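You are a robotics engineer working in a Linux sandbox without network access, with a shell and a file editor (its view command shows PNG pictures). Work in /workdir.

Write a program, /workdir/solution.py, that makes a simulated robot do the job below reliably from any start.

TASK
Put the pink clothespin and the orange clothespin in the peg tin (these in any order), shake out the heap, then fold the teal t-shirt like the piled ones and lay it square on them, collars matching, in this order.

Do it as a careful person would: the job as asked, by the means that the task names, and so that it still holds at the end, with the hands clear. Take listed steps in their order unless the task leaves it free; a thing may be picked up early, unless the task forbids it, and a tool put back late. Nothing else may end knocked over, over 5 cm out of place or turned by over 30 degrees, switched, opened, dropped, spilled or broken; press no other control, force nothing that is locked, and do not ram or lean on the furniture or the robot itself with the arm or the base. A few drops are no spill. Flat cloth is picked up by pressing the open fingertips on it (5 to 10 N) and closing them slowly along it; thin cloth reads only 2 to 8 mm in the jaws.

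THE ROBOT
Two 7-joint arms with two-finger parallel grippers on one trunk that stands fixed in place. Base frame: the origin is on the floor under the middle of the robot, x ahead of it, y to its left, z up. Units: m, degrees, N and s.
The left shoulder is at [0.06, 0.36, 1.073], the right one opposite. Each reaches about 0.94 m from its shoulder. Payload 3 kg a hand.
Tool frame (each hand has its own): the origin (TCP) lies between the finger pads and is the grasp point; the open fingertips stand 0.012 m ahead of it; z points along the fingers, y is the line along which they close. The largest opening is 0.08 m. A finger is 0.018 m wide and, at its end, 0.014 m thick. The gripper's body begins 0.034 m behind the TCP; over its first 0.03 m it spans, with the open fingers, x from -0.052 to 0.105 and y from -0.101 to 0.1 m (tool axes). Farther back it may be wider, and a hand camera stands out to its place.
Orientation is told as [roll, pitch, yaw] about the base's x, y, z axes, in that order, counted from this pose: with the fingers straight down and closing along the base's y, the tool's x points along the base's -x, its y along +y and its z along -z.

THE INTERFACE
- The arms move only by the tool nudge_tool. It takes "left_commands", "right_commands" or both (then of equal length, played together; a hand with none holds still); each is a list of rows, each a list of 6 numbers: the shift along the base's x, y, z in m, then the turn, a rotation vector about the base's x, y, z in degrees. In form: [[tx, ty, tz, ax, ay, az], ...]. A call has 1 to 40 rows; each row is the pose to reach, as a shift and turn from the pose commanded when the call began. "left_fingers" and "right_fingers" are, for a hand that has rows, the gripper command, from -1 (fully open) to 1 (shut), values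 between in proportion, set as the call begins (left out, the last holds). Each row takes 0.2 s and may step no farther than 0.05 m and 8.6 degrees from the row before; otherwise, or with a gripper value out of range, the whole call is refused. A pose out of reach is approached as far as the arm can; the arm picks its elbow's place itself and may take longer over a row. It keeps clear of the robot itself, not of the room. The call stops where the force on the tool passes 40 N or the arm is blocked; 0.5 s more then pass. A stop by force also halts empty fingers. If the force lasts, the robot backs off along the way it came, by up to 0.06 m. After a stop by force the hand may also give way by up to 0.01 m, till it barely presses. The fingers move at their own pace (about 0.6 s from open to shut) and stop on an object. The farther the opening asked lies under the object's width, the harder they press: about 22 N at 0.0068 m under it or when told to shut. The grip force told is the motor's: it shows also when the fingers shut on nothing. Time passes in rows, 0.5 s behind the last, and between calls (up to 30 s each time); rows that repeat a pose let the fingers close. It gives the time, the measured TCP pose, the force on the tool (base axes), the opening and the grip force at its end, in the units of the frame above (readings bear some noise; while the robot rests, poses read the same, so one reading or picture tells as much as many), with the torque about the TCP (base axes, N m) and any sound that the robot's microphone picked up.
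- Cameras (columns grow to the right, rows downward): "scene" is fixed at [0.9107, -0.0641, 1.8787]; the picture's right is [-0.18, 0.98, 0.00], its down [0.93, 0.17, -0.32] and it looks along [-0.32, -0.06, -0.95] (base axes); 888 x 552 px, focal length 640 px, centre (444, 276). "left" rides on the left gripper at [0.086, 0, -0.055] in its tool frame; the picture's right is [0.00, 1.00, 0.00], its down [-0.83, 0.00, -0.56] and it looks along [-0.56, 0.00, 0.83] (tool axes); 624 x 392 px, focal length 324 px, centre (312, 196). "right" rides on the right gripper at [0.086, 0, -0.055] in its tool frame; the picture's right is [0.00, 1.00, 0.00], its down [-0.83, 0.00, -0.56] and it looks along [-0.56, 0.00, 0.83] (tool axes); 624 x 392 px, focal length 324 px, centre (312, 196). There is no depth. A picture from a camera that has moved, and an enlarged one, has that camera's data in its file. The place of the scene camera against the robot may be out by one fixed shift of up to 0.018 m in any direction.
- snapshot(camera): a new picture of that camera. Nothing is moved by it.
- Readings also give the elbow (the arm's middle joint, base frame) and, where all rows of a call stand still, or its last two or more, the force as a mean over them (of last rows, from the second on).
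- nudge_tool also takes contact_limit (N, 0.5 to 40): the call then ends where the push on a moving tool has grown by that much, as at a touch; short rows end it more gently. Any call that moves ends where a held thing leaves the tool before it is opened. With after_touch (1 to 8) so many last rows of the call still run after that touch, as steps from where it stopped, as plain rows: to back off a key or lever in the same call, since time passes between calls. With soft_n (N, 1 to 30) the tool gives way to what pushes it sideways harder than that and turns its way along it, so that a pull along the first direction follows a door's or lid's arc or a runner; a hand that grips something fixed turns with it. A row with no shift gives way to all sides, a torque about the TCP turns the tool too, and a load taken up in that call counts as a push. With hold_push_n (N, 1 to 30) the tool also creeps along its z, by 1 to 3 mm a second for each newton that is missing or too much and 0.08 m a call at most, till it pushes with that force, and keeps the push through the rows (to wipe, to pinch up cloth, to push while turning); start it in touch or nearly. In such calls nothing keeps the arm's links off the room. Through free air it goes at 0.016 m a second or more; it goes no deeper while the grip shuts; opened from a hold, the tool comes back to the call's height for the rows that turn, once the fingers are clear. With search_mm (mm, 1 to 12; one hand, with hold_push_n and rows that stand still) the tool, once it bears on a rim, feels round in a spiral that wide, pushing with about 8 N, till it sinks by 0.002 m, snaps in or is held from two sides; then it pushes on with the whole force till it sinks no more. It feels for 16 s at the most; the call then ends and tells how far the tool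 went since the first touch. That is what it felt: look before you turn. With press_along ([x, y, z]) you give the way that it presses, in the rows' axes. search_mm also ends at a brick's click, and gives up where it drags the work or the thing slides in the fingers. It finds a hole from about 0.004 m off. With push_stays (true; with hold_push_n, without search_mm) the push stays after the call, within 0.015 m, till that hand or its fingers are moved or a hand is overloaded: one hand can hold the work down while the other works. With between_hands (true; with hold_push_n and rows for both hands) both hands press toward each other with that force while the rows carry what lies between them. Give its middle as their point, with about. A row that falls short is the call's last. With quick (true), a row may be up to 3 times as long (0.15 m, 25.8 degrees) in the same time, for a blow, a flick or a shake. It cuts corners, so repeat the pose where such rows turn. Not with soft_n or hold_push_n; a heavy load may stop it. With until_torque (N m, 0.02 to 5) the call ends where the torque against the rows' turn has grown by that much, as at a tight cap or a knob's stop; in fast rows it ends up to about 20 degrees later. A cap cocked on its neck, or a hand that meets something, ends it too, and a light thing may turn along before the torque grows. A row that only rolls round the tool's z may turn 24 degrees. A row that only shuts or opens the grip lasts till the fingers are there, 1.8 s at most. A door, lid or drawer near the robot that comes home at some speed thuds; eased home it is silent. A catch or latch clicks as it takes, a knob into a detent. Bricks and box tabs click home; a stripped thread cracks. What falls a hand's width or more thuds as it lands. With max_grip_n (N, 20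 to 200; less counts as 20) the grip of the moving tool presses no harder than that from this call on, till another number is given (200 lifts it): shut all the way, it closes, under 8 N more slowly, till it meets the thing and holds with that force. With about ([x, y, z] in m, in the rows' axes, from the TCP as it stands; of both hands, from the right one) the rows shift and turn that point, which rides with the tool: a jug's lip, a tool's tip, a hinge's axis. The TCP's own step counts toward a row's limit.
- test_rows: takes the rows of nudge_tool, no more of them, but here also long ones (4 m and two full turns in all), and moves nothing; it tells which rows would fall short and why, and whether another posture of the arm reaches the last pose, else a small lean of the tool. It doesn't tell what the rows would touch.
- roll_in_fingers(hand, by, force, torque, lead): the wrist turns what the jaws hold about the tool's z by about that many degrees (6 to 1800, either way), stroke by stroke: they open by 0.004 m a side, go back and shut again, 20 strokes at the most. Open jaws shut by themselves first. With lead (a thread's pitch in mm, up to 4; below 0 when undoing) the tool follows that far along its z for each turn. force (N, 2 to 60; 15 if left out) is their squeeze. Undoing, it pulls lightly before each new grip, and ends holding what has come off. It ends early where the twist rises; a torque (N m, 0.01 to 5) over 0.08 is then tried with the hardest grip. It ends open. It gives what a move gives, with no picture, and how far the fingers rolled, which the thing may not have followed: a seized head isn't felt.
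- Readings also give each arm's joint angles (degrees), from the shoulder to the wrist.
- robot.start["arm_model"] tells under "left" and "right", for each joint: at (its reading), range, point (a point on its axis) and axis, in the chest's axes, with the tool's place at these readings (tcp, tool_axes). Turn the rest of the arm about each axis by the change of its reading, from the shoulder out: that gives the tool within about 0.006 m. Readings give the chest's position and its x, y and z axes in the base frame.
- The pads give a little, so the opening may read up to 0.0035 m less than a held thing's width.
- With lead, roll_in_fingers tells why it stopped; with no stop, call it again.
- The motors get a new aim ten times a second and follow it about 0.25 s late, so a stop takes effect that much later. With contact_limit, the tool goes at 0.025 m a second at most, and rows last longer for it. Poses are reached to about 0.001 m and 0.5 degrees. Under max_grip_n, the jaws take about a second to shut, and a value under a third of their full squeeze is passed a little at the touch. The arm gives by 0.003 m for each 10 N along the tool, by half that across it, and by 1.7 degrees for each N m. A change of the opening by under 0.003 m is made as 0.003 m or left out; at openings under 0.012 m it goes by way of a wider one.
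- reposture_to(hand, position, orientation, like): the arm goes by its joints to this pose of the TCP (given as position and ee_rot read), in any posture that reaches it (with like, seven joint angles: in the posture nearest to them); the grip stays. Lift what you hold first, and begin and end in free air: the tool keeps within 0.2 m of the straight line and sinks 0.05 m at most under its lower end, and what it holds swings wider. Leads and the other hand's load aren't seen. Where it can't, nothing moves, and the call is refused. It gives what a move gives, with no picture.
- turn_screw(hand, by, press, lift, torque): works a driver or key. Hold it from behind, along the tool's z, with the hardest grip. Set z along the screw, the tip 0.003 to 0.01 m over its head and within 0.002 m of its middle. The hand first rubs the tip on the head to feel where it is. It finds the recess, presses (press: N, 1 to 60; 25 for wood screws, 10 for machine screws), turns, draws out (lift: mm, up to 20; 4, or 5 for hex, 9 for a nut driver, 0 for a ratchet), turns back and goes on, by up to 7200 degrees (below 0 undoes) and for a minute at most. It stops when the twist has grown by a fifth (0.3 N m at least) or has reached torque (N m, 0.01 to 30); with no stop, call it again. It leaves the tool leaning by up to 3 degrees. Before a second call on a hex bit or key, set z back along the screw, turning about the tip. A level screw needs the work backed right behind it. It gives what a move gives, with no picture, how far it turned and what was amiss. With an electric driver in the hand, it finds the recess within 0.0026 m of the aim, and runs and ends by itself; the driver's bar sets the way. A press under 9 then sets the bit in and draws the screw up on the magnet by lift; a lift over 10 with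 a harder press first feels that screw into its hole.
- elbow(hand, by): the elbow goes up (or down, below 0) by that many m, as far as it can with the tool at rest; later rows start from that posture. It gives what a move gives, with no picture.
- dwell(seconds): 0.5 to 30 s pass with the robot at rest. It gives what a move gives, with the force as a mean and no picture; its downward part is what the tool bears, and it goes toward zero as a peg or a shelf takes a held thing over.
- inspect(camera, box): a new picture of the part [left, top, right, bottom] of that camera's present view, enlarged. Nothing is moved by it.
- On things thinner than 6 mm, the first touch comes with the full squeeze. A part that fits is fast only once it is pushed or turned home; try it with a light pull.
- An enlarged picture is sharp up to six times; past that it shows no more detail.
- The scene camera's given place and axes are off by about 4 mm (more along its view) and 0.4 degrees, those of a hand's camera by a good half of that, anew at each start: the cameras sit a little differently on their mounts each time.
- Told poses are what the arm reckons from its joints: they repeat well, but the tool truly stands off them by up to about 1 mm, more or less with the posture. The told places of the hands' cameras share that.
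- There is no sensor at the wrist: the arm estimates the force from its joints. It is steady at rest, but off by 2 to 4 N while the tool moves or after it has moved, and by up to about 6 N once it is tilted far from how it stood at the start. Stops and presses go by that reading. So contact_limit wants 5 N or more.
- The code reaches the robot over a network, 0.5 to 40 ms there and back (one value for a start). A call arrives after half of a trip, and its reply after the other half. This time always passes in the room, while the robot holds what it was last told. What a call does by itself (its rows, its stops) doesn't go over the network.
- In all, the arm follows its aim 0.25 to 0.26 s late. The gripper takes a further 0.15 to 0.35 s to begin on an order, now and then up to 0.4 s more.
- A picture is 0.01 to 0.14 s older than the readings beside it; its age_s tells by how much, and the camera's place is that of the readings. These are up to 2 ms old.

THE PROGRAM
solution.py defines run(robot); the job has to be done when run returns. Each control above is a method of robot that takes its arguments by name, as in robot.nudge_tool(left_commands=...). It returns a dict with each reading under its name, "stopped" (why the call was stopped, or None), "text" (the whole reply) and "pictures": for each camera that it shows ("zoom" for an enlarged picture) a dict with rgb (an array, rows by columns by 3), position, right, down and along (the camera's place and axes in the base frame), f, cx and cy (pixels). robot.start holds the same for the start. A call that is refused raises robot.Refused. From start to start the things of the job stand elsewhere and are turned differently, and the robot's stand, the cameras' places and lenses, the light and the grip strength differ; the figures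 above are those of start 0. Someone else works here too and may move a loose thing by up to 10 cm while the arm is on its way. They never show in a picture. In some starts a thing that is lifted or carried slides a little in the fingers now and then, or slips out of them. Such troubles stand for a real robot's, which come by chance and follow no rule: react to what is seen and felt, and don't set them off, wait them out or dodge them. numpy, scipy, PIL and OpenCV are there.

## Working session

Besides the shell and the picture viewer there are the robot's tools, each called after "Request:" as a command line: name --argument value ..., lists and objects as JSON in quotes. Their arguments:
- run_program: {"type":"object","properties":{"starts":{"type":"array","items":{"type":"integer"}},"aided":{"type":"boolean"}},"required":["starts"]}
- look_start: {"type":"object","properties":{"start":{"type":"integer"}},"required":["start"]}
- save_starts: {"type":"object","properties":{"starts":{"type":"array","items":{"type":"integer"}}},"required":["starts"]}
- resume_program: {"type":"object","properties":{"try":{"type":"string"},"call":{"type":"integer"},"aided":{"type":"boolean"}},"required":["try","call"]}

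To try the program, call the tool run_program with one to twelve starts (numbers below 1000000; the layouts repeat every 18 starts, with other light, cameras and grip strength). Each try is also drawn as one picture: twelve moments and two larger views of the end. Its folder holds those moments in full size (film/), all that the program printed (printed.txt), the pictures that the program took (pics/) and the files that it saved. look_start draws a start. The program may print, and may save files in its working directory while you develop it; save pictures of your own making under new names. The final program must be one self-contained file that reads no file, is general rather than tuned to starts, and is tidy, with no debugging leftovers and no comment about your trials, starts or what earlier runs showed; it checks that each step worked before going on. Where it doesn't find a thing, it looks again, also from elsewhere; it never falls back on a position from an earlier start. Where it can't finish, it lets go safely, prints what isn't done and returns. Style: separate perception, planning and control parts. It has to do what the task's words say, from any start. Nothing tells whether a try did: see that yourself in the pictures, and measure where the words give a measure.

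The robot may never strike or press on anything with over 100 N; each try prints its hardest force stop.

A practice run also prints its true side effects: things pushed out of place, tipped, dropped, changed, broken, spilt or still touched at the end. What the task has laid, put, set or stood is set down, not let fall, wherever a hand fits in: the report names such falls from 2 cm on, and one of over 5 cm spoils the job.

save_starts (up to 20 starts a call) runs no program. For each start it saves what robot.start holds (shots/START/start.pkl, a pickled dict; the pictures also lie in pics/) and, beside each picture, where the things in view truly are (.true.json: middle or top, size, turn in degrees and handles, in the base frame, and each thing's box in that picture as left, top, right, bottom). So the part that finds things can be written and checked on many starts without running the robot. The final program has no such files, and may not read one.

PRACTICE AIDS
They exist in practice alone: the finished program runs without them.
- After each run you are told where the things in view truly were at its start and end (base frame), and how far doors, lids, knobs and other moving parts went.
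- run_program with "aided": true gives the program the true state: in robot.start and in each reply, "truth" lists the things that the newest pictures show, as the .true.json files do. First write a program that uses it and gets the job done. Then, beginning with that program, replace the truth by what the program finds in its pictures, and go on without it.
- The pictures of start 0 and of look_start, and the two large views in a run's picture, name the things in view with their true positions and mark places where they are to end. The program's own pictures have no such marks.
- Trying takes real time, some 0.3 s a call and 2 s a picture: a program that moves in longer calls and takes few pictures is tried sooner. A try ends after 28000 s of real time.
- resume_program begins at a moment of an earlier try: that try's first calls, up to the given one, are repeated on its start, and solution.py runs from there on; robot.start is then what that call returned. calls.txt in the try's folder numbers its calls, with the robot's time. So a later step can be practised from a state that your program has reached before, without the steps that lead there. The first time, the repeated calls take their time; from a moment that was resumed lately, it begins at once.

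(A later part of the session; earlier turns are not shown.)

View /workdir/tmp/a.jpg

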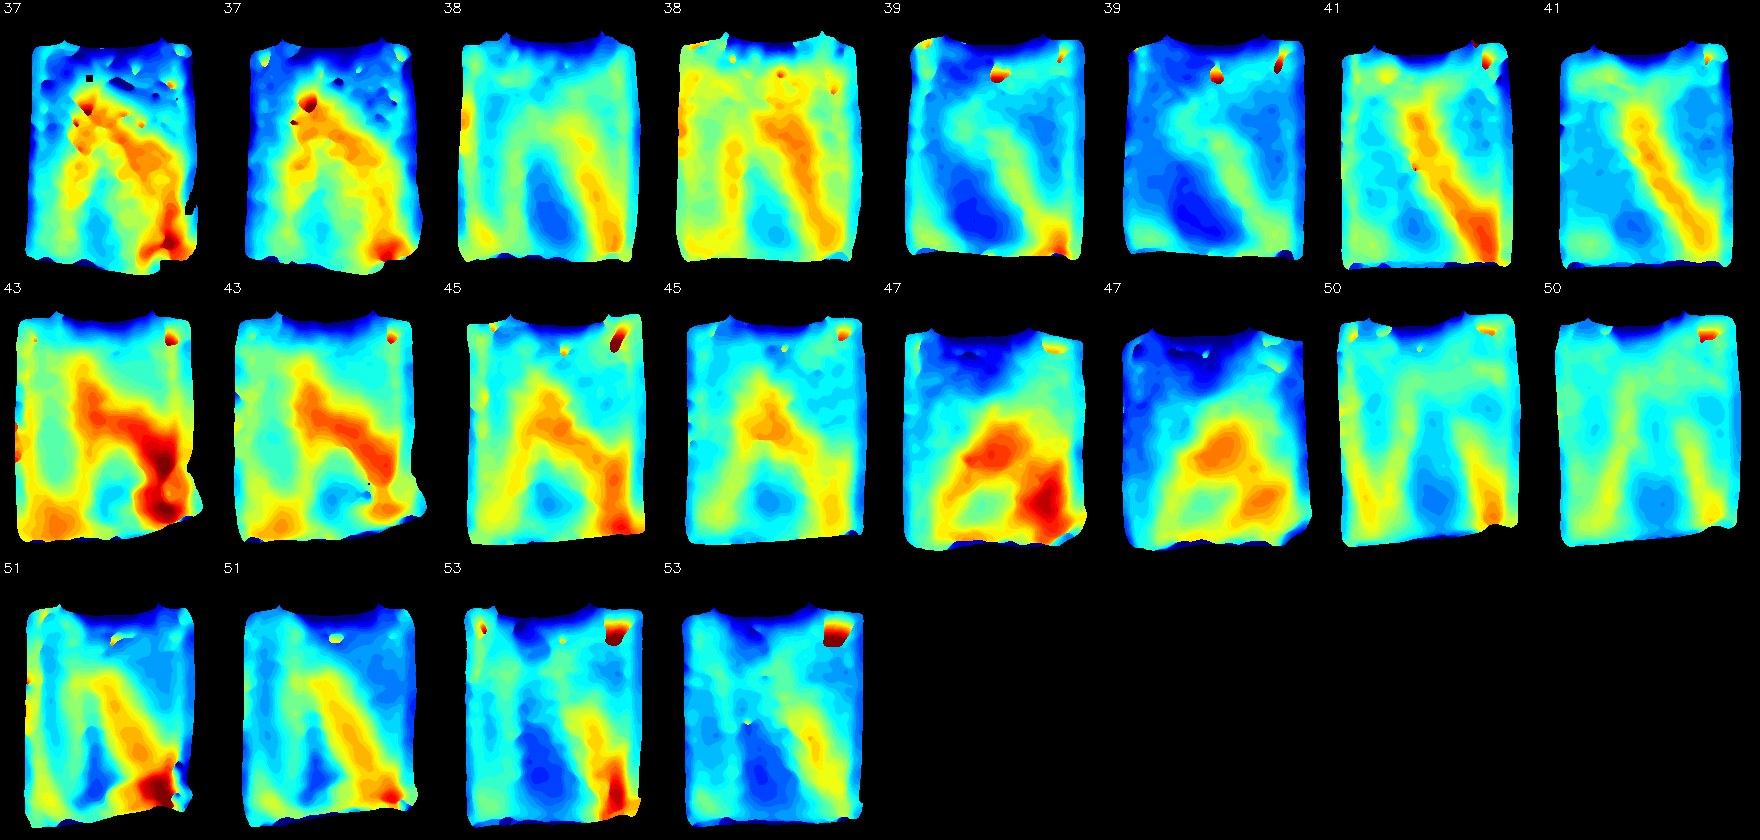

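```bash
cd /workdir && ls fin && wc -l fin/*.py solution.py && cat fin/c_plan.py
```

```text
a_head.py
b_see.py
c_plan.py
d_control.py
e_job.py
    92 fin/a_head.py
   317 fin/b_see.py
   168 fin/c_plan.py
   127 fin/d_control.py
   483 fin/e_job.py
  1187 solution.py
  2374 total


# ---------------------------------------------------------------------------------------------
# Planning
# ---------------------------------------------------------------------------------------------

SHOULDER_HEIGHT, WRIST_REACH = 1.073, 0.715
TURNED_PILE = Place(np.array([0.658, -0.44]), -45.0)    # where both hands reach along the pile's side
TURNING_SPOT = Place(TURNED_PILE.point(-0.046), -45.0)  # nearer, so that the pile can be clasped for a turn
COLLAR_HALF = 0.336                                     # from the neck to the fold across the waist
SIDE_FOLD = 0.128                                       # from the middle of the shirt to the folds along it
FOLD_END = -0.175                                       # where along the pile the left hand lays the fold end
DEEPER_PINCH = 0.011                                    # the collar end is held this much farther in than the fold end
GATHER = 0.009                                          # and this much more for each time that it is pinched anew
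NEAR_POSTURE, FAR_POSTURE = [35, 20, 0, 115, -15, 35, 45], [-3, 55, 30, 65, -35, 45, -150]
PARKED = {LEFT: ((0.5, 0.36, 1.2), tool()), RIGHT: ((0.5, -0.40, 1.2), tool())}
PARKED_POSTURE = [0, -10, 0, 115, 0, 70, 0]
LEFT_ASIDE = (0.5, 0.1, 1.1), tool(-60)

# Ways of both hands, as (x, z): for the shirt held by one side, and for the doubled shirt held by its fold.
FLING = [(0.53, 1.36), (0.67, 1.36), (0.80, 1.36), (0.84, 1.33), (0.82, 1.20), (0.78, 1.07), (0.74, 0.95)]
SWING = [(0.70, 1.19), (0.56, 1.19), (0.66, 1.19), (0.77, 1.19), (0.85, 1.18), (0.86, 1.12), (0.83, 1.04), (0.79, 0.97)]

# The way over the pile: left of its middle, height over it, and how far the shirt has come from hanging to lying.
TO_AND_FRO = [(0.057, 0.50, 0), (-0.01, 0.43, 0), (-0.079, 0.36, 0), (-0.155, 0.305, 0), (-0.145, 0.28, 0),
              (0.096, 0.05, 1), (0.121, 0.032, 1)]


def reaches(hand, position, rotation, spare=0.004):
    """Whether the wrist of this pose lies within the stretch of the arm."""
    along = rotation[:, 2]
    flange = position - 0.207 * along - at(SHOULDER[hand], SHOULDER_HEIGHT)
    aside = flange - along * (flange @ along)
    return np.linalg.norm(flange - 0.088 * aside / np.linalg.norm(aside)) <= WRIST_REACH - spare


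def radius(hand, point):
    return float(np.linalg.norm(np.asarray(point)[:2] - SHOULDER[hand]))


def out_of_reach(hand, points):
    """Which points of the plane the hand cannot pinch at."""
    return (np.linalg.norm(points - SHOULDER[hand], axis=-1) > 0.84) | (points[..., 0] < TABLE_FROM[0] + 0.01)


def leaning(hand, position, yaw, lean):
    """A pose whose fingers lean away from the shoulder."""
    return np.asarray(position, float), tool(yaw, lean, bearing(np.asarray(position)[:2] - SHOULDER[hand]))


def reaching(hand, position, yaw, least=0, spare=0.026):
    """A pose that leans no more than it takes to reach the position."""
    poses = [leaning(hand, position, yaw, lean) for lean in range(least, 76, 2)]
    return next((pose for pose in poses if reaches(hand, *pose, spare)), poses[-1])


def swinging(hand, position, yaw):
    """A pose that leaves the elbow bent, so that the arm can pass through it fast."""
    lean = 50 + 100 * (radius(hand, position) - 0.7) + 100 * max(position[2] - 1.45, -0.35)
    return leaning(hand, position, yaw, float(np.clip(lean, 15, 85)))


def pinching(hand, spot, yaw, least=0):
    """The rotation that sets both fingertips level on a spot."""
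    outwards = np.sign(heading(yaw) @ (spot[:2] - SHOULDER[hand]))
    for lean in range(least, 41, 3):
        rotation = tool(yaw, outwards * lean)
        if reaches(hand, spot - FINGERTIP * rotation[:, 2], rotation, 0.009 if lean < 24 else 0.004):
            return rotation
    raise Trouble("the cloth lies out of reach")


def ground(point, pile, margin=0.001):
    """The height of what lies under a point or within a margin of it: the table, or the pile."""
    return PILE_TOP if np.linalg.norm(pile.step_to(point)) <= margin else TABLE


def relay_spot(heap, tin):
    """A free spot of the table that both hands reach."""
    room = np.minimum(-signed_distance(heap), np.linalg.norm(GRID - tin.centre, axis=-1) - 0.08)
    reached = np.all([np.linalg.norm(GRID - SHOULDER[hand], axis=-1) < 0.76 for hand in HANDS], 0)
    room[~reached | (GRID[..., 0] < TABLE_FROM[0] + 0.055) | (GRID[..., 1] < -0.16)] = -1
    return GRID[np.unravel_index(room.argmax(), room.shape)]


def tin_berth(tin, taken):
    """Where to lay a pin across the tin, away from those that lie in it."""
    berths = [tin.point(side * 0.021) for side in (1, -1)]
    berth = max(berths, key=lambda spot: min((np.linalg.norm(spot - other) for other in taken), default=0))
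    return Place(berth, nearest_turn(tin.angle + 90, 0, 180))


def pile_clasp(pile, ahead, lean, clearance, above=0.0):
    """Poses that set the fingertips against the pile's long sides, the left ones shut and the right ones spread."""
    height, side = TABLE + 0.02 + above, PILE_WIDTH / 2 + 0.007 + clearance
    slant = 5 * heading(pile.angle - 90) + lean * heading(pile.angle)
    return {LEFT: (at(pile.point(ahead, side), height), tool(pile.angle - 90, np.linalg.norm(slant), bearing(slant))),
            RIGHT: (at(pile.point(-0.11, -side), height), tool(pile.angle + 90, 6))}


def clasp_in_reach(start, goal):
    """Where along the pile, and with what lean, the left hand can clasp it and still reach in both places."""
    choices = ([(ahead, 11) for ahead in np.arange(-0.10, -0.157, -0.005)] + [(-0.16, lean) for lean in range(11, 21)]
               + [(-0.168, 20)])
    return next((choice for choice in choices
                 if all(reaches(LEFT, *pile_clasp(pile, *choice, 0.0)[LEFT]) for pile in (start, goal))), choices[-1])


def pile_slide(start, goal, held):
    """The ways of the hands that slide the pile from one place to another."""
    pivot, ways = (-0.15, 0.16), {hand: [] for hand in held}
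    for share in np.linspace(0, 1, 6 + int(abs(goal.angle - start.angle) / 4.5)):
        pile = Place(np.zeros(2), start.angle + share * (goal.angle - start.angle))
        pile.centre = (1 - share) * start.point(*pivot) + share * goal.point(*pivot) - pile.point(*pivot)
        turn = Rotation.from_euler("z", pile.angle - start.angle, degrees=True).as_matrix()
        for hand, (position, rotation) in held.items():
            ways[hand].append((at(pile.point(*start.local(position[:2])), position[2]), turn @ rotation))
    return ways


def both(stages):
    """Stages, each with a pose for both hands, as the ways of the hands."""
    return {hand: [stage[hand] for stage in stages] for hand in HANDS}


def side_hold(x, z, left, right, rise=0.0):
    """Both hands abreast, with a side of the shirt stretched between them."""
    return {LEFT: swinging(LEFT, (x, left, z), -90), RIGHT: swinging(RIGHT, (x, right, z + rise), 90)}


def waist_line(neck, hem):
    """The line along which the shirt is folded across, so that its hem ends just short of its shoulders."""
    axis = float(np.median([neck.angle, hem.angle + 2, 88]))
    return Place(neck.centre - COLLAR_HALF * heading(axis), axis - 90)


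def waist_grips(waist, edges):
    """Where along the waist line the hands pinch: just inside the shirt's edges, on the table and within reach."""
    limits = (np.array([0.569, 0.895]) - waist.centre[0]) / heading(waist.angle)[0]
    return np.clip(edges + [0.015, -0.015], *limits)


def line_hold(line, z, span, yaws, rise=0.0):
    """The left hand at the start of a line and the right one a span ahead, their yaws counted from it."""
    return {LEFT: reaching(LEFT, at(line.centre, z), line.angle + yaws[LEFT], 18),
            RIGHT: reaching(RIGHT, at(line.point(span), z + rise), line.angle + yaws[RIGHT], 12)}


def doubled_swing(middle, span, yaws):
    """The stages that draw the doubled shirt back and swing it out over the table, its fold across the way."""
    return [{hand: swinging(hand, (x, middle + side * span / 2, z), yaws[hand] - 90)
             for hand, side in zip(HANDS, (1, -1))} for x, z in SWING]


def to_and_fro(pile, span, yaws, deeper):
    """The stages that lay the hanging shirt on the pile: out to the right and back, so that both sides go under."""
    askew = np.degrees(np.arcsin(deeper / span))
    return [line_hold(Place(pile.point(FOLD_END, left), pile.angle - share * askew), PILE_TOP + height, span, yaws,
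                      -(1 - share) * deeper) for left, height, share in TO_AND_FRO]


def pats(pile):
    """For each pat along the two side folds, the right hand's poses high over it, just over it and on it."""
    spots = [*pile.point(np.array([0.09, -0.025, -0.14]), -0.116), *pile.point(np.array([-0.14, -0.025, 0.09]), 0.116)]
    return [[reaching(RIGHT, at(spot, PILE_TOP + height), pile.angle + 90) for height in (0.085, 0.042, 0.018)]
            for spot in spots]
```

```bash
cd /workdir && cat fin/e_job.py
```

```text
# ---------------------------------------------------------------------------------------------
# The job
# ---------------------------------------------------------------------------------------------

PINS = ("pink", "orange")


class Job:
    """The steps of the job, each checked by what the cameras and the fingers tell."""

    def __init__(self, robot):
        self.arms = Arms(robot)
        self.wood = {}
        self.pile = self.pile_home = self.tin = None

    def attempt(self, step, what):
        """Do a part of the job; where it cannot be finished, draw back and say what is left undone."""
        try:
            step()
            return True
        except Trouble as trouble:
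            print(f"Not done: {what} ({trouble})")
            self.rise()
            return False

    def rise(self):
        positions = {hand: self.arms.position(hand) for hand in HANDS}
        self.arms.move({hand: [(at(position, max(position[2], 0.95)), None)] for hand, position in positions.items()})

    # Looking

    def look(self, camera):
        """A new picture, with the row where the fingers begin and the table's colour in this camera's first one."""
        picture = dict(self.arms.picture(camera))
        if camera in HANDS:
            position, rotation = self.arms.pose(camera)
            picture["last_row"] = project(picture, position + rotation @ [0.009, 0, FINGERTIP])[1]
        if camera not in self.wood:
            self.wood[camera] = wood_colour(picture)
        picture["wood"] = self.wood[camera]
        return picture

    def look_from(self, **poses):
        self.arms.travel({hand: [pose] for hand, pose in poses.items()}, quick=True, rest=1)
        return [self.look(hand) for hand in poses]

    def search(self, what, find, hand, poses):
        """Look from one pose after the other till the thing is found; None is the pose that the hand is in."""
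        for pose in poses:
            picture = self.look(hand) if pose is None else self.look_from(**{hand: pose})[0]
            found = find(picture)
            if found is not None:
                return found, picture
        raise Trouble(f"{what} was not found")

    def locate_tin(self):
        poses = [((0.55, 0.26, 1.02), tool()), ((0.52, 0.34, 1.12), tool(0, -5)), ((0.56, 0.2, 1.25), tool(0, -10))]
        self.tin, picture = self.search("the tin", find_tin, LEFT, poses)
        return picture

    def locate_pile(self, about, find=find_pile):
        x, y = about
        poses = [((x - back, y + aside, z), tool(0, -4))
                 for back, aside, z in ((0.2, 0, 1.27), (0.29, 0, 1.36), (0.17, -0.05, 1.3))]
        self.pile, _ = self.search("the pile", find, RIGHT, poses)
        return self.pile

    def locate_heap(self):
        for x, z in ((0.52, 1.25), (0.45, 1.38)):
            pictures = self.look_from(left=((x, 0.16, z), tool(0, -6)), right=((x, -0.24, z), tool(0, -6)))
            heap = find_footprint(pictures)
            if heap is not None:
                return heap
        raise Trouble("the shirt was not found")

    def pin_in_view(self, picture, colour):
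        """The pin, be it on the table or on the pile."""
        for height in (TABLE, PILE_TOP):
            pin = find_pin(picture, colour, height)
            if pin is not None and ground(pin.centre, self.pile) == height:
                return pin
        return None

    def locate_pin(self, colour):
        sights = [(RIGHT, ((0.62, -0.55, 1.0), tool())), (RIGHT, ((0.72, -0.50, 1.05), tool())),
                  (RIGHT, ((0.52, -0.30, 1.12), tool(0, -5))), (LEFT, ((0.52, 0.1, 1.1), tool(0, -5))),
                  (LEFT, ((0.68, 0.25, 1.1), tool()))]
        for hand, pose in sights:
            pin = self.pin_in_view(self.look_from(**{hand: pose})[0], colour)
            if pin is not None:
                return pin
        raise Trouble(f"the {colour} pin was not found")

    # The pins

    def put_pins_in_tin(self):
        self.look("scene")      # while the table is still mostly bare
        heap = self.locate_heap()
        self.locate_pile((0.76, -0.38))
        for _ in range(9):
            picture = self.locate_tin()
            inside = pins_in(picture, self.tin)
            missing = [colour for colour in PINS if colour not in inside]
            if not missing:
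                return
            relay = relay_spot(heap, self.tin)
            try:
                pin = self.pin_in_view(picture, missing[0]) or self.locate_pin(missing[0])
                if radius(LEFT, pin.centre) > 0.78:
                    self.pass_pin_over(missing[0], pin, relay)
                else:
                    self.pick_pin(LEFT, missing[0], pin)
                    self.lay_pin_in_tin(inside.values())
            except Trouble as trouble:
                print(f"Trying again: {trouble}")
                self.rise()
                for hand in filter(self.arms.holds_pin, HANDS):
                    self.lay_pin(hand, Place(relay, 0.0), TABLE + 0.014, 0.032)
                self.arms.travel({RIGHT: [((0.55, -0.45, 1.05), tool())]}, quick=True)
        raise Trouble("the pins are not both in the tin")

    def pin_grip(self, hand, pin, back=0.0):
        """The pose that takes a pin by its middle, drawn back along the fingers."""
        spot = at(pin.centre, ground(pin.centre, self.pile) + 0.015)
        _, rotation = reaching(hand, spot, nearest_turn(pin.angle, 0, 180), spare=0.01)
        return spot - back * rotation[:, 2], rotation

    def pick_pin(self, hand, colour, pin):
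        arms, hemmed_in = self.arms, False
        for _ in range(5):
            arms.travel({hand: [self.pin_grip(hand, pin, 0.105)]}, {hand: 0.028}, rest=1)
            expected, pin = pin, self.pin_in_view(self.look(hand), colour)
            if pin is None:
                raise Trouble(f"the {colour} pin is no longer where it was")
            away = min((thing.step_to(pin.centre) for thing in (self.pile, self.tin)), key=np.linalg.norm)
            if np.linalg.norm(pin.centre - expected.centre) > 0.02:
                hemmed_in = False
            elif hemmed_in:
                pin.centre, hemmed_in = self.draw_pin_aside(hand, pin, away), False
            else:
                arms.travel({hand: [self.pin_grip(hand, pin, 0.04)]})
                arms.move({hand: [self.pin_grip(hand, pin)]}, contact_limit=8)
                hemmed_in = arms.position(hand)[2] > TABLE + 0.024 and 0.001 < np.linalg.norm(away) < 0.042
                if not hemmed_in:
                    arms.set_gap([hand], 0, max_grip_n=20)
                    if arms.holds_pin(hand):
                        arms.travel({hand: [(at(arms.position(hand), PILE_TOP + 0.045), None)]})
                        return
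                    arms.set_gap([hand], 0.028)
                    break
        raise Trouble(f"the {colour} pin was missed")

    def draw_pin_aside(self, hand, pin, away):
        """Make room for a finger: press on the pin with the shut fingertips and slide it from its neighbour."""
        arms, distance = self.arms, np.linalg.norm(away)
        position, rotation = self.pin_grip(hand, pin, 0.02)
        position += at(away / distance * max(0.024 - distance, 0), 0)
        arms.travel({hand: [(position + [0, 0, 0.03], rotation)]}, {hand: 0}, rest=1)
        arms.travel({hand: [(position, rotation)]})
        arms.press(hand, 8, 5)
        shift = away / distance * (0.047 - distance)
        arms.move({hand: [(arms.aim[hand][0] + at(shift, 0), None)]}, step=0.005, hold_push_n=8)
        arms.travel({hand: [(arms.aim[hand][0] + [0, 0, 0.05], None)]})
        return pin.centre + shift

    def lay_pin(self, hand, place, height, gap):
        arms = self.arms
        arms.travel({hand: [(at(place.centre, PILE_TOP + 0.045), tool(place.angle)),
                            (at(place.centre, height + 0.035), None)]})
        arms.move({hand: [(at(place.centre, height), None)]}, contact_limit=6)
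        arms.set_gap([hand], gap)
        arms.travel({hand: [(at(place.centre, TABLE + 0.14), None)]})

    def pass_pin_over(self, colour, pin, spot):
        """The right hand lays the pin where the left one reaches it, carrying it low and round the heap."""
        arms = self.arms
        self.pick_pin(RIGHT, colour, pin)
        arms.travel({RIGHT: [((spot[0] + 0.01, -0.22, PILE_TOP + 0.045), tool())], LEFT: [((0.45, 0.55, 1.1), tool())]})
        self.lay_pin(RIGHT, Place(spot, 0.0), TABLE + 0.014, 0.032)
        arms.travel({RIGHT: [(at(spot, 1.0), None), ((0.55, -0.45, 1.05), tool())]}, quick=True)

    def lay_pin_in_tin(self, taken):
        tin, _ = self.search("the tin", find_tin, LEFT, [((0.62, 0.27, 0.98), tool()), ((0.58, 0.26, 1.1), tool())])
        self.lay_pin(LEFT, tin_berth(tin, taken), TABLE + 0.018, 0.026)

    # The pile

    def slide_pile(self, goal):
        """Clasp the pile between both hands and slide it over the table."""
        arms, pile = self.arms, self.pile
        clasp = clasp_in_reach(pile, goal)
        approach = [pile_clasp(pile, *clasp, clearance, above)
                    for clearance, above in ((0.024, 0.12), (0.024, 0.022), (0.014, 0.004), (0.005, 0.0))]
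        arms.travel(both(approach[:2]), {LEFT: 0.004, RIGHT: 0.08})
        arms.travel(both(approach[2:]), step=0.011)
        arms.stay(HANDS, 6, hold_push_n=14, between_hands=True)
        arms.move(pile_slide(pile, goal, arms.aim), hold_push_n=14, between_hands=True)
        away = at(arms.position(LEFT) - arms.position(RIGHT), 0) / arms.spread()
        arms.travel({hand: [(arms.position(hand) + sign * out * away + [0, 0, lift], None)
                            for out, lift in ((0.008, 0.002), (0.026, 0.022), (0.03, 0.16))]
                     for hand, sign in zip(HANDS, (1, -1))})

    def bring_pile(self, goal, slack, turn, find=find_pile):
        """Slide the pile, again if need be, till it lies that near to a place and its direction."""
        for _ in range(3):
            if self.pile.near(goal, slack, turn):
                return
            try:
                self.slide_pile(goal)
            except Trouble as trouble:
                print(f"Trying again: {trouble}")
                self.rise()
            self.locate_pile(goal.centre, find)
        if not self.pile.near(goal, 1.3 * slack, 1.3 * turn):
            raise Trouble("the pile did not slide as it should")

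    def turn_pile(self):
        """Turn the pile for the time of the folding, so that both hands reach along it."""
        self.pile_home = self.locate_pile(self.pile.centre)
        self.bring_pile(TURNING_SPOT, 0.06, 13)
        self.bring_pile(TURNED_PILE, 0.026, 9)

    def return_pile(self):
        if self.pile_home:
            self.bring_pile(self.pile_home, 0.037, 10, find_stack)

    # Handling cloth

    def pinch(self, hand, point, yaw, gap, lean=0, thickness=ONE_PLY):
        """Press the open fingertips on the cloth and close them slowly along it, wider apart if too little comes.

        Gives how many tries that took.
        """
        arms, spot = self.arms, at(point, ground(point, self.pile))
        rotation = pinching(hand, spot, yaw, lean)
        start = spot - (0.032 + ground(point, self.pile, 0.025) - spot[2]) * rotation[:, 2]
        arms.travel({hand: [(start + [0, 0, 0.07], rotation), (start, rotation)]}, {hand: gap}, max_grip_n=200)
        for tries, enough in enumerate((thickness, thickness, 0.7 * thickness), 1):
            arms.press(hand, 8)
            if arms.position(hand)[2] < TABLE + FINGERTIP + 0.0016:     # on the bare top the fingertips would scrape
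                arms.travel({hand: [(arms.aim[hand][0] + [0, 0, 0.004], None)]})
            for _ in range(4):
                if not arms.stay([hand], 7, {hand: 0}, max_grip_n=20) and arms.gap(hand) < 0.012:
                    break
            if arms.holds_cloth(hand, enough):
                arms.stay([hand], max_grip_n=200)
                return tries
            gap += 0.01
            arms.stay([hand], 4, {hand: gap}, max_grip_n=200)
            arms.travel({hand: [(start, rotation)]})
        raise Trouble("the cloth did not come into the fingers")

    def let_go(self, hands, gap=0.04, lift=0.1):
        self.arms.set_gap(hands, gap)
        self.arms.travel({hand: [(self.arms.position(hand) + [0, 0, lift], None)] for hand in hands})

    def check_hold(self):
        if not all(self.arms.holds_cloth(hand) for hand in HANDS):
            raise Trouble("the shirt slipped out of the fingers")

    def stretch(self, most):
        """Draw the hands that far apart, or till the cloth is taut; gives how far apart they are then."""
        arms = self.arms
        apart = (arms.aim[LEFT][0] - arms.aim[RIGHT][0]) / arms.spread() * (most - arms.spread()) / 2
        arms.move({LEFT: [(arms.aim[LEFT][0] + apart, None)], RIGHT: [(arms.aim[RIGHT][0] - apart, None)]},
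                  contact_limit=5)
        self.check_hold()
        return arms.spread()

    def put_down(self):
        """Lay what the hands have of the shirt on the table, the part held last sticking out of the heap."""
        arms = self.arms
        keeper = next((hand for hand in (RIGHT, LEFT) if arms.holds_cloth(hand)), None)
        free = [hand for hand in HANDS if hand != keeper]
        arms.set_gap(free, 0.05, max_grip_n=200)
        self.rise()
        for hand in free:
            arms.reposture(hand, PARKED[hand], PARKED_POSTURE)
        if keeper:
            places = [at(arms.position(keeper), 1.25), (0.68, -0.04, 1.55), (0.68, -0.06, 0.90), (0.69, 0.09, 0.79)]
            arms.move({keeper: [swinging(keeper, place, -30 if keeper == LEFT else 60) for place in places]})
            self.let_go([keeper], 0.05)
            arms.reposture(keeper, PARKED[keeper], PARKED_POSTURE)

    # Shaking out the heap

    def take_lobe(self):
        """Lift the heap by the part that sticks out farthest, and shake it loose."""
        arms = self.arms
        heap = self.locate_heap()
        middle = GRID[heap].mean(0)
        lobe = find_tip(heap, lambda points: np.linalg.norm(points - middle, axis=1) - out_of_reach(LEFT, points))
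        yaw = np.clip(nearest_turn(bearing(lobe.centre - middle) - 62, -65), -205, 75)
        arms.travel({RIGHT: [((0.56, -0.40, 1.1), tool(70))], LEFT: [(at(lobe.centre, 1.0), tool(yaw / 2))]},
                    quick=True)
        self.pinch(LEFT, lobe.point(0.018), yaw, 0.045)
        top = leaning(LEFT, (0.67, -0.05, 1.6), -30, 88)
        arms.travel({LEFT: [(at(arms.position(LEFT), 0.95), tool(yaw + (-30 - yaw) / 3)),
                            leaning(LEFT, (0.68, -0.01, 1.2), -30, 45), top]})
        arms.travel({LEFT: [(top[0] + [0, 0, bob], None) for bob in (-0.04, 0.03, -0.04, 0.03, 0, 0)]}, quick=True)

    def take_tail(self):
        """Trail the lowest corner on the table and take it with the right hand."""
        arms = self.arms
        arms.travel({LEFT: [((0.67, -0.05, 1.53), None), leaning(LEFT, (0.64, 0.17, 1.40), -15, 70)],
                     RIGHT: [(None, None), ((0.61, -0.22, 1.03), tool(85))]}, rest=1)
        tail, _ = self.search("the shirt's lowest corner", find_tail, RIGHT,
                              [None, ((0.61, -0.26, 1.1), tool(85, -8))])
        self.pinch(RIGHT, tail.point(0.02), 90, 0.055)

    def lay_diagonal(self):
        """Stretch the shirt between its two held corners and lay it down, so that a shoulder shows."""
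        arms, left, right = self.arms, tool(-90, 35, 0), tool(90, 35, 0)
        arms.travel({LEFT: [((0.6, 0.25, 1.45), None), ((0.56, 0.30, 1.36), left)],
                     RIGHT: [((0.6, -0.12, 1.05), None), ((0.56, -0.35, 1.36), right)]})
        span, y = self.stretch(0.73) - 0.012, -0.385
        stages = [{LEFT: ((x, y + span - slack, z), left), RIGHT: ((x, y, z), right)}
                  for x, z, slack in ((0.56, 1.36, 0), (0.60, 1.22, 0), (0.84, 1.02, 0.02))]
        arms.travel(both(stages + [{LEFT: ((0.86, y + span - 0.13, 0.88), left), RIGHT: ((0.84, y, 0.95), right)}]))
        arms.set_gap([LEFT], 0.05)
        arms.travel({LEFT: [((0.8, 0.2, 1.05), None)]})

    def take_shoulder(self):
        """The left hand takes the shoulder of the side whose hem corner the right hand holds."""
        neck, _ = self.search("the shoulder", find_shoulder, LEFT,
                              [((0.55, 0.05, 1.1), tool()), ((0.52, 0.14, 1.2), tool(0, -5))])
        self.pinch(LEFT, neck.point(-0.10, 0.222), neck.angle - 180, 0.04)

    def shake_out(self):
        """Hold the shirt up by one side and fling it out over the table till it lies spread."""
        arms, left, edge = self.arms, 0.095, 0.535
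        arms.travel(both([{LEFT: ((0.63, 0.0, 1.0), None), RIGHT: ((0.75, -0.42, 1.05), None)},
                          side_hold(0.6, 1.36, left - 0.04, left - 0.53)]))
        right = left - self.stretch(0.56) + 0.004
        for _ in range(3):
            arms.travel(both([side_hold(0.6, 1.36, left, right), side_hold(0.40, 1.36, left, right)]), rest=4)
            arms.travel(both([side_hold(x, z, left, right) for x, z in FLING]), quick=True)
            arms.travel(both([side_hold(edge + 0.02, 0.80, left, right, 0.035),
                              side_hold(edge, 0.775, left, right, 0.04)]))
            if spread_width(self.look("scene"), edge) > 0.40:
                break
        self.let_go(HANDS, 0.035)

    # Folding

    def take_waist(self):
        """Pinch the spread shirt at both sides; gives how far inside its near edge the left hand holds it."""
        arms = self.arms
        arms.travel({LEFT: [((0.50, -0.02, 1.27), tool())], RIGHT: [((0.46, -0.42, 1.27), tool())]}, quick=True, rest=1)
        neck, over_collar = self.search("the collar", lambda picture: find_neck(picture, 90), LEFT,
                                        [None, ((0.52, 0.06, 1.2), tool())])
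        hem, _ = self.search("the hem", lambda picture: find_hem(picture, neck), RIGHT,
                             [None, ((0.42, -0.46, 1.33), tool())])
        waist = waist_line(neck, hem)
        edges = np.array(covered(shirt_mask(over_collar)[0], waist))
        if not edges[1] - edges[0] > 0.38:
            raise Trouble("the shirt does not lie spread out")
        near, far = waist_grips(waist, edges)
        arms.reposture(LEFT, ((0.5, 0.1, 0.95), tool(-15, 18)), NEAR_POSTURE)
        arms.reposture(RIGHT, (at((0.87, waist.point(far)[1]), 0.89), tool(175, -20)), FAR_POSTURE)
        arms.travel({LEFT: [(at(waist.point(near - 0.03, 0.1), 0.86), None)]})
        self.pinch(LEFT, waist.point(near), waist.angle - 20, 0.055, 24, TWO_PLIES)
        self.pinch(RIGHT, waist.point(far), waist.angle + 177, 0.055, 15, TWO_PLIES)
        return near - edges[0]

    def lay_doubled(self, inset):
        """Lift the shirt by its waist, so that it hangs doubled, and lay it down with the collar on top."""
        arms = self.arms
        start, end = arms.position(LEFT)[:2], arms.position(RIGHT)[:2]
        span, yaws = float(np.linalg.norm(end - start)), {LEFT: -20, RIGHT: 177}

        def hold(x, y, z, angle=-90, rise=0.0):
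            return line_hold(Place(Place(np.array([x, y]), angle).point(-span / 2), angle), z, span, yaws, rise)

        middle = 0.075 - inset - span / 2
        arms.travel(both([hold(*(start + end) / 2, 0.92, -8), hold(0.70, -0.14, 1.19, -35),
                          hold(0.74, middle, 1.19, -75)]))
        span += 0.028
        swing = doubled_swing(middle, span, yaws)
        arms.travel(both(swing[:2]), rest=3)
        self.check_hold()
        arms.travel(both(swing[2:]), quick=True)
        arms.travel(both([hold(0.585, middle, 0.80, rise=0.025), hold(0.572, middle, 0.771, rise=0.04)]), step=0.035)

    def take_fold_end(self):
        """The left hand takes the fold where the side is to be turned under, and both draw the shirt nearer."""
        arms = self.arms
        held = Place(arms.position(LEFT)[:2], 0.0)
        self.let_go([LEFT], 0.035)
        mask, _ = shirt_mask(self.look_from(left=((0.53, -0.02, 1.12), tool()))[0], TABLE + 0.005)
        side = covered(mask, Place(held.point(0.05), 90.0), 0.1)[1] - HALF_WIDTH + SIDE_FOLD
        fold = covered(mask, Place(held.point(0, np.nan_to_num(side)), 0.0), 0.1)[0]
        if not (abs(fold) < 0.05 and abs(side + 0.08) < 0.06):
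            raise Trouble("the shirt does not lie doubled")
        self.pinch(LEFT, held.point(fold + 0.012, side), 0, 0.05)
        left, right = arms.position(LEFT), arms.aim[RIGHT][0]
        arms.travel({LEFT: [(at(left, 0.772), None), ((0.455, left[1], 0.778), None)],
                     RIGHT: [(None, None), (right + [0.455 - left[0], 0, 0], None)]})
        self.let_go([RIGHT], 0.04)

    def take_collar_end(self):
        """The right hand pinches the shoulder together with the hem that lies under it.

        Gives how much farther in it holds the shirt than the left one.
        """
        arms = self.arms
        line = Place(arms.position(LEFT)[:2], 0.0)
        arms.travel({RIGHT: [((0.60, -0.30, 1.02), tool(90)), ((0.75, -0.26, 1.03), tool(90))]}, rest=1)
        expected = line.point(COLLAR_HALF, -0.145)
        neck, _ = self.search("the collar", lambda picture: find_neck(picture, 0, expected, 0.007), RIGHT,
                              [None, ((0.72, -0.34, 1.12), tool(80, -5))])
        ahead, left = line.local(neck.centre)
        spot = line.point(min(0.245, LENGTH - ahead - 0.05), 0.3 * (left + 0.145) - 0.010)
        tries = self.pinch(RIGHT, spot, 180, 0.052, thickness=FOUR_PLIES)
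        if arms.gap(RIGHT) >= PLEAT:
            self.let_go([RIGHT], 0.06, 0.03)
            tries += self.pinch(RIGHT, spot, 180, 0.047, thickness=FOUR_PLIES)
        return DEEPER_PINCH + GATHER * min(tries - 1, 2)

    def lay_on_pile(self, deeper):
        """Lift the doubled shirt along its left side and lay it on the pile, both sides going under."""
        arms, pile, yaws = self.arms, self.pile, {LEFT: 0, RIGHT: 180}
        start, end = arms.position(LEFT)[:2], arms.position(RIGHT)[:2]
        span = float(np.linalg.norm(end - start))
        lift = ((Place(start, bearing(end - start)), 0.92), (Place(np.array([0.53, -0.14]), -25), 1.29),
                (Place(pile.point(FOLD_END, 0.12), pile.angle), 1.29))
        arms.travel(both([line_hold(line, z, span - 0.008, yaws) for line, z in lift]))
        stages = to_and_fro(pile, span + 0.008, yaws, deeper)
        arms.travel(both(stages[:1]), rest=2)
        self.check_hold()
        arms.travel(both(stages[1:]), step=0.035)
        arms.set_gap(HANDS, 0.03)
        arms.travel({hand: [(arms.position(hand) + at(ahead * heading(pile.angle), up), None) for up in (0.012, 0.14)]
                     for hand, ahead in zip(HANDS, (-0.02, 0.0))})
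        arms.travel({LEFT: [LEFT_ASIDE], RIGHT: [((0.65, -0.45, 1.15), tool(20))]}, quick=True)

    def fold_shirt(self):
        """Shake out the heap and fold it onto the pile, beginning anew from a heap where a step goes wrong."""
        for _ in range(2):
            try:
                self.take_lobe()
                self.take_tail()
                self.lay_diagonal()
                self.take_shoulder()
                self.shake_out()
                self.lay_doubled(self.take_waist())
                self.take_fold_end()
                self.lay_on_pile(self.take_collar_end())
                return
            except Trouble as trouble:
                print(f"Trying again: {trouble}")
                self.put_down()
        raise Trouble("the shirt lies on the table")

    def check_fold(self):
        picture, = self.look_from(right=((0.48, -0.44, 1.25), tool(0, -4)))
        short, over = edge_errors(picture, self.pile)
        if short > 0.025 or over > 0.015:
            raise Trouble(f"its edges lie up to {100 * max(short, over):.1f} cm off those of the pile")

    def pat_folds(self):
        """Pat down the folds along both sides, and see that the pile has stayed in its place."""
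        arms = self.arms
        arms.travel({LEFT: [LEFT_ASIDE]}, quick=True)
        for high, low, touching in pats(self.pile):
            position = arms.position(RIGHT)
            arms.travel({RIGHT: [(at(position, max(position[2], high[0][2])), None), high, low]}, {RIGHT: 0.045})
            arms.move({RIGHT: [touching]}, contact_limit=8)
        self.rise()
        if not self.locate_pile(self.pile.centre, find_stack).near(self.pile_home, 0.05, 15):
            raise Trouble("the pile has moved")


def run(robot):
    job = Job(robot)
    if not job.attempt(job.put_pins_in_tin, "putting the pins in the tin, shaking out the heap and folding the shirt"):
        return
    folded = (job.attempt(job.turn_pile, "shaking out the heap and folding the shirt")
              and job.attempt(job.fold_shirt, "folding the shirt onto the pile"))
    if folded:
        job.attempt(job.check_fold, "laying the shirt square on the pile")
    if job.attempt(job.return_pile, "sliding the pile back to its place") and folded:
        job.attempt(job.pat_folds, "patting the shirt flat")
```

```bash
cd /workdir && cat fin/a_head.py fin/d_control.py; cat ev.py; ls tries | tail -30
```

```text
"""Put two clothespins in the peg tin, shake out a t-shirt, fold it and lay it on the pile.

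The shirt is flung out by one side, doubled across its waist, then lifted along a side and laid on the pile
with both sides going under. The pile is turned for that time, so that both hands reach along it.

Lengths are in metres, angles in degrees, and places in the robot's base frame.
"""
from dataclasses import dataclass

import cv2
import numpy as np
from scipy import ndimage, optimize, stats
from scipy.spatial.transform import Rotation

LEFT, RIGHT = "left", "right"
HANDS = (LEFT, RIGHT)
SHOULDER = {LEFT: np.array([0.06, 0.36]), RIGHT: np.array([0.06, -0.36])}
TABLE = 0.75                # height of the table top
PILE_TOP = TABLE + 0.039
PILE_LENGTH, PILE_WIDTH = 0.372, 0.286
TIN_RIM = TABLE + 0.035
FINGERTIP = 0.012           # the fingertips stand this far ahead of the tool's origin
ONE_PLY, TWO_PLIES, FOUR_PLIES = 0.001, 0.0037, 0.0059      # the least that the jaws read on pinched cloth
PLEAT = 0.008               # from this reading on, more than four plies have come into the jaws


class Trouble(Exception):
    """A step did not turn out as it should."""


# ---------------------------------------------------------------------------------------------
# Geometry
# ---------------------------------------------------------------------------------------------

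FINGERS_DOWN = np.diag([-1.0, 1.0, -1.0])


def heading(angle):
    """Unit vector in the table's plane."""
    return np.array([np.cos(np.radians(angle)), np.sin(np.radians(angle))])


def bearing(vector):
    return float(np.degrees(np.arctan2(vector[1], vector[0])))


def nearest_turn(angle, wanted, period=360.0):
    """The angle, moved by whole periods to lie nearest to the wanted one."""
    return wanted + (angle - wanted + period / 2) % period - period / 2


def at(xy, z):
    return np.array([xy[0], xy[1], z], float)


def tool(yaw=0.0, lean=0.0, towards=None):
    """Fingers down and turned by yaw, their tips then swung by lean towards a bearing."""
    x, y = heading(yaw if towards is None else towards)
    swing = Rotation.from_rotvec(lean * np.array([y, -x, 0.0]), degrees=True)
    return (swing * Rotation.from_euler("z", yaw, degrees=True)).as_matrix() @ FINGERS_DOWN


@dataclass
class Place:
    """A point of the table's plane with a direction: ahead along it, and left across it."""
    centre: np.ndarray
    angle: float

    def point(self, ahead, left=0.0):
        return (self.centre + np.multiply.outer(ahead, heading(self.angle))
                + np.multiply.outer(left, heading(self.angle + 90)))

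    def local(self, points):
        offset = np.asarray(points) - self.centre
        return np.stack([offset @ heading(self.angle), offset @ heading(self.angle + 90)], -1)

    def near(self, other, distance, turn):
        return np.linalg.norm(self.centre - other.centre) < distance and abs(self.angle - other.angle) < turn


@dataclass
class Box(Place):
    """A rectangle about a place, its length running ahead."""
    length: float
    width: float

    def step_to(self, point):
        """The shortest step from the rectangle to a point beside it."""
        half = np.array([self.length, self.width]) / 2
        return point - self.point(*np.clip(self.local(point), -half, half))


# ---------------------------------------------------------------------------------------------
# Control
# ---------------------------------------------------------------------------------------------

class Arms:
    """Moves the hands through poses (position, rotation) and keeps the newest readings."""

    MAX_ROWS = 40
    MAX_STEP, MAX_TURN = 0.048, 8.2

    def __init__(self, robot):
        self.robot = robot
        self.reading = robot.start
        self.aim = {hand: self.pose(hand) for hand in HANDS}

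    def position(self, hand):
        return np.array(self.reading[hand + "_position"])

    def pose(self, hand):
        turn = Rotation.from_euler("xyz", self.reading[hand + "_ee_rot"], degrees=True)
        return self.position(hand), turn.as_matrix() @ FINGERS_DOWN

    def gap(self, hand):
        return self.reading[hand + "_finger_gap"]

    def push(self, hand):
        """The force with which the fingertips bear on something."""
        return abs(float(np.array(self.reading[hand + "_wrist_force"]) @ self.pose(hand)[1][:, 2]))

    def spread(self):
        return float(np.linalg.norm(self.position(LEFT) - self.position(RIGHT)))

    def picture(self, camera):
        return self.robot.snapshot(camera=camera)["pictures"][camera]

    def move(self, ways, gaps=None, step=None, rest=0, **options):
        """Go through each hand's poses together; None keeps a position or a rotation.

        Gives the reason why the robot stopped on the way, or None.
        """
        rows = self._rows(ways, step, 3 if options.get("quick") else 1)
        rows += rows[-1:] * rest
        for hand, gap in (gaps or {}).items():
            options[hand + "_fingers"] = float(np.clip(1 - gap / 0.04, -1, 1))
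        for first in range(0, len(rows), self.MAX_ROWS):
            part = rows[first:first + self.MAX_ROWS]
            commands = {hand + "_commands": [self._command(hand, row[hand]) for row in part] for hand in ways}
            try:
                self.reading = self.robot.nudge_tool(**commands, **options)
            except self.robot.Refused as refusal:
                return f"refused: {refusal}"
            for hand in ways:
                missed = np.linalg.norm(part[-1][hand][0] - self.position(hand)) > 0.002
                gave_way = missed or self.reading["stopped"] or "hold_push_n" in options
                self.aim[hand] = self.pose(hand) if gave_way else part[-1][hand]
            if self.reading["stopped"]:
                break
        return self.reading["stopped"]

    def travel(self, ways, gaps=None, **options):
        """A move that is meant to run to its end."""
        stopped = self.move(ways, gaps, **options)
        if stopped:
            raise Trouble(f"a move was stopped ({stopped})")

    def stay(self, hands, rows=1, gaps=None, **options):
        return self.move({hand: [(None, None)] for hand in hands}, gaps, rest=rows - 1, **options)

    def press(self, hand, force, rows=7):
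        """Creep along the fingers till they bear on something."""
        for _ in range(10):
            self.stay([hand], rows, hold_push_n=force)
            if self.push(hand) > force / 2:
                return
        raise Trouble("the fingertips met nothing")

    def set_gap(self, hands, gap, **options):
        self.stay(hands, 2, dict.fromkeys(hands, gap), **options)

    def holds_pin(self, hand):
        return 0.008 < self.gap(hand) < 0.024

    def holds_cloth(self, hand, thickness=ONE_PLY):
        return thickness <= self.gap(hand) < 0.018

    def reposture(self, hand, pose, joints):
        """Go to a pose in the posture nearest to these joint angles; where that is refused, from nearer by."""
        position, rotation = np.asarray(pose[0], float), pose[1]
        orientation = Rotation.from_matrix(rotation @ FINGERS_DOWN).as_euler("xyz", degrees=True)
        for _ in range(3):
            try:
                self.reading = self.robot.reposture_to(hand=hand, position=position.tolist(),
                                                       orientation=orientation.tolist(), like=joints)
            except self.robot.Refused:
                self.travel({hand: [((self.aim[hand][0] + position) / 2, None)]})
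            else:
                self.aim[hand] = self.pose(hand)
                return
        self.travel({hand: [pose]})

    def _rows(self, ways, step, pace):
        rows, now = [], dict(self.aim)
        step = step or self.MAX_STEP * pace
        for goals in zip(*ways.values()):
            legs, count = {}, 1
            for hand, (position, rotation) in zip(ways, goals):
                start, turned = now[hand]
                position = start if position is None else np.asarray(position, float)
                rotation = turned if rotation is None else rotation
                turn = Rotation.from_matrix(rotation @ turned.T).as_rotvec(degrees=True)
                legs[hand] = start, turned, position - start, turn
                count = max(count, np.linalg.norm(position - start) / step,
                            np.linalg.norm(turn) / (self.MAX_TURN * pace))
                now[hand] = position, rotation
            count = int(np.ceil(count - 1e-6))
            for share in np.arange(1, count + 1) / count:
                rows.append({hand: (start + share * shift,
                                    Rotation.from_rotvec(share * turn, degrees=True).as_matrix() @ turned)
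                             for hand, (start, turned, shift, turn) in legs.items()})
        return rows

    def _command(self, hand, pose):
        start, turned = self.aim[hand]
        turn = Rotation.from_matrix(pose[1] @ turned.T).as_rotvec(degrees=True)
        return np.r_[pose[0] - start, turn].tolist()


"""evaluate unaided runs from their pictures: ev.py runglob"""
import sys,glob,re,json,cv2,numpy as np
from lib import loadpic
from fin import frame_ortho
from mont import mont
G={}; exec(open('/workdir/solution.py').read(),G); globals().update({k:v for k,v in G.items() if not k.startswith('__') and k not in('run',)})
def load(f,wood):
    p=dict(loadpic(f)); p['wood']=wood; return p
def analyse(r):
    fs=[f for f in sorted(glob.glob(r+'/pics/*_right.png')) if '/000' not in f]
    J=[json.load(open(f[:-4]+'.json')) for f in fs]
    wood=wood_colour(loadpic(fs[0]))
    k=[i for i,j in enumerate(J) if np.linalg.norm(np.array(j['position'])-[0.398,-0.441,1.309])<0.012]
    heap=[i for i,j in enumerate(J) if np.linalg.norm(np.array(j['position'])-np.array(J[0]['position']))<0.005]
    if not k: return None
    piles=[find_pile(load(fs[i],wood)) for i in range(1,heap[1]) if J[i]['position'][2]>1.3]
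    piles=[p for p in piles if p]
    return fs,wood,k[-1],piles
if __name__=='__main__':
    A=[];B=[]
    for r in sorted(glob.glob('runs/'+sys.argv[1]),key=lambda r:int(re.findall(r'\d+',r)[-1])):
        a=analyse(r)
        if not a: print(r,'no fold'); continue
        fs,wood,k,piles=a; P=piles[-1]; pic=load(fs[k],wood)
        m,_=shirt_mask(pic,PILE_TOP+0.006); q=P.local(GRID[m])
        def side(a0,a1): s=q[(q[:,0]>a0)&(q[:,0]<a1)]; return s[:,1].max(),s[:,1].min()
        def end(l0,l1): s=q[(q[:,1]>l0)&(q[:,1]<l1)]; return s[:,0].min(),s[:,0].max()
        mm=lambda v:(np.array(v)*1000).round().astype(int).tolist()
        last=load(fs[-1],wood); S=find_stack(last)
        print(r[5:].ljust(12),'err',mm(edge_errors(pic,P)),'far',mm(side(0.08,0.11)),'mid',mm(side(-0.02,0.02)),'near',mm(side(-0.16,-0.13)),'Lend',mm(end(0.1,0.115)),'M',mm(end(-0.02,0.02)),'Rend',mm(end(-0.115,-0.1)),'| turned',mm(P.centre),round(P.angle),'home off',S and mm(S.centre-piles[0].centre))
        im=frame_ortho(pic,P.centre,P.angle,0.797,0.001); cv2.putText(im,r[5:],(3,12),0,0.45,(0,255,255),1); A.append(im)
        S=S or piles[0]
        im=frame_ortho(last,S.centre,S.angle,0.797,0.001); cv2.putText(im,r[5:]+' end',(3,12),0,0.45,(0,255,255),1); B.append(im)
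    import os
    mont(A,4,A[0].shape[1]); os.replace('tmp/a.jpg','tmp/a1.jpg'); mont(B,4,B[0].shape[1]); os.replace('tmp/a.jpg','tmp/a2.jpg')ls: cannot access 'tries': No such file or directory
```

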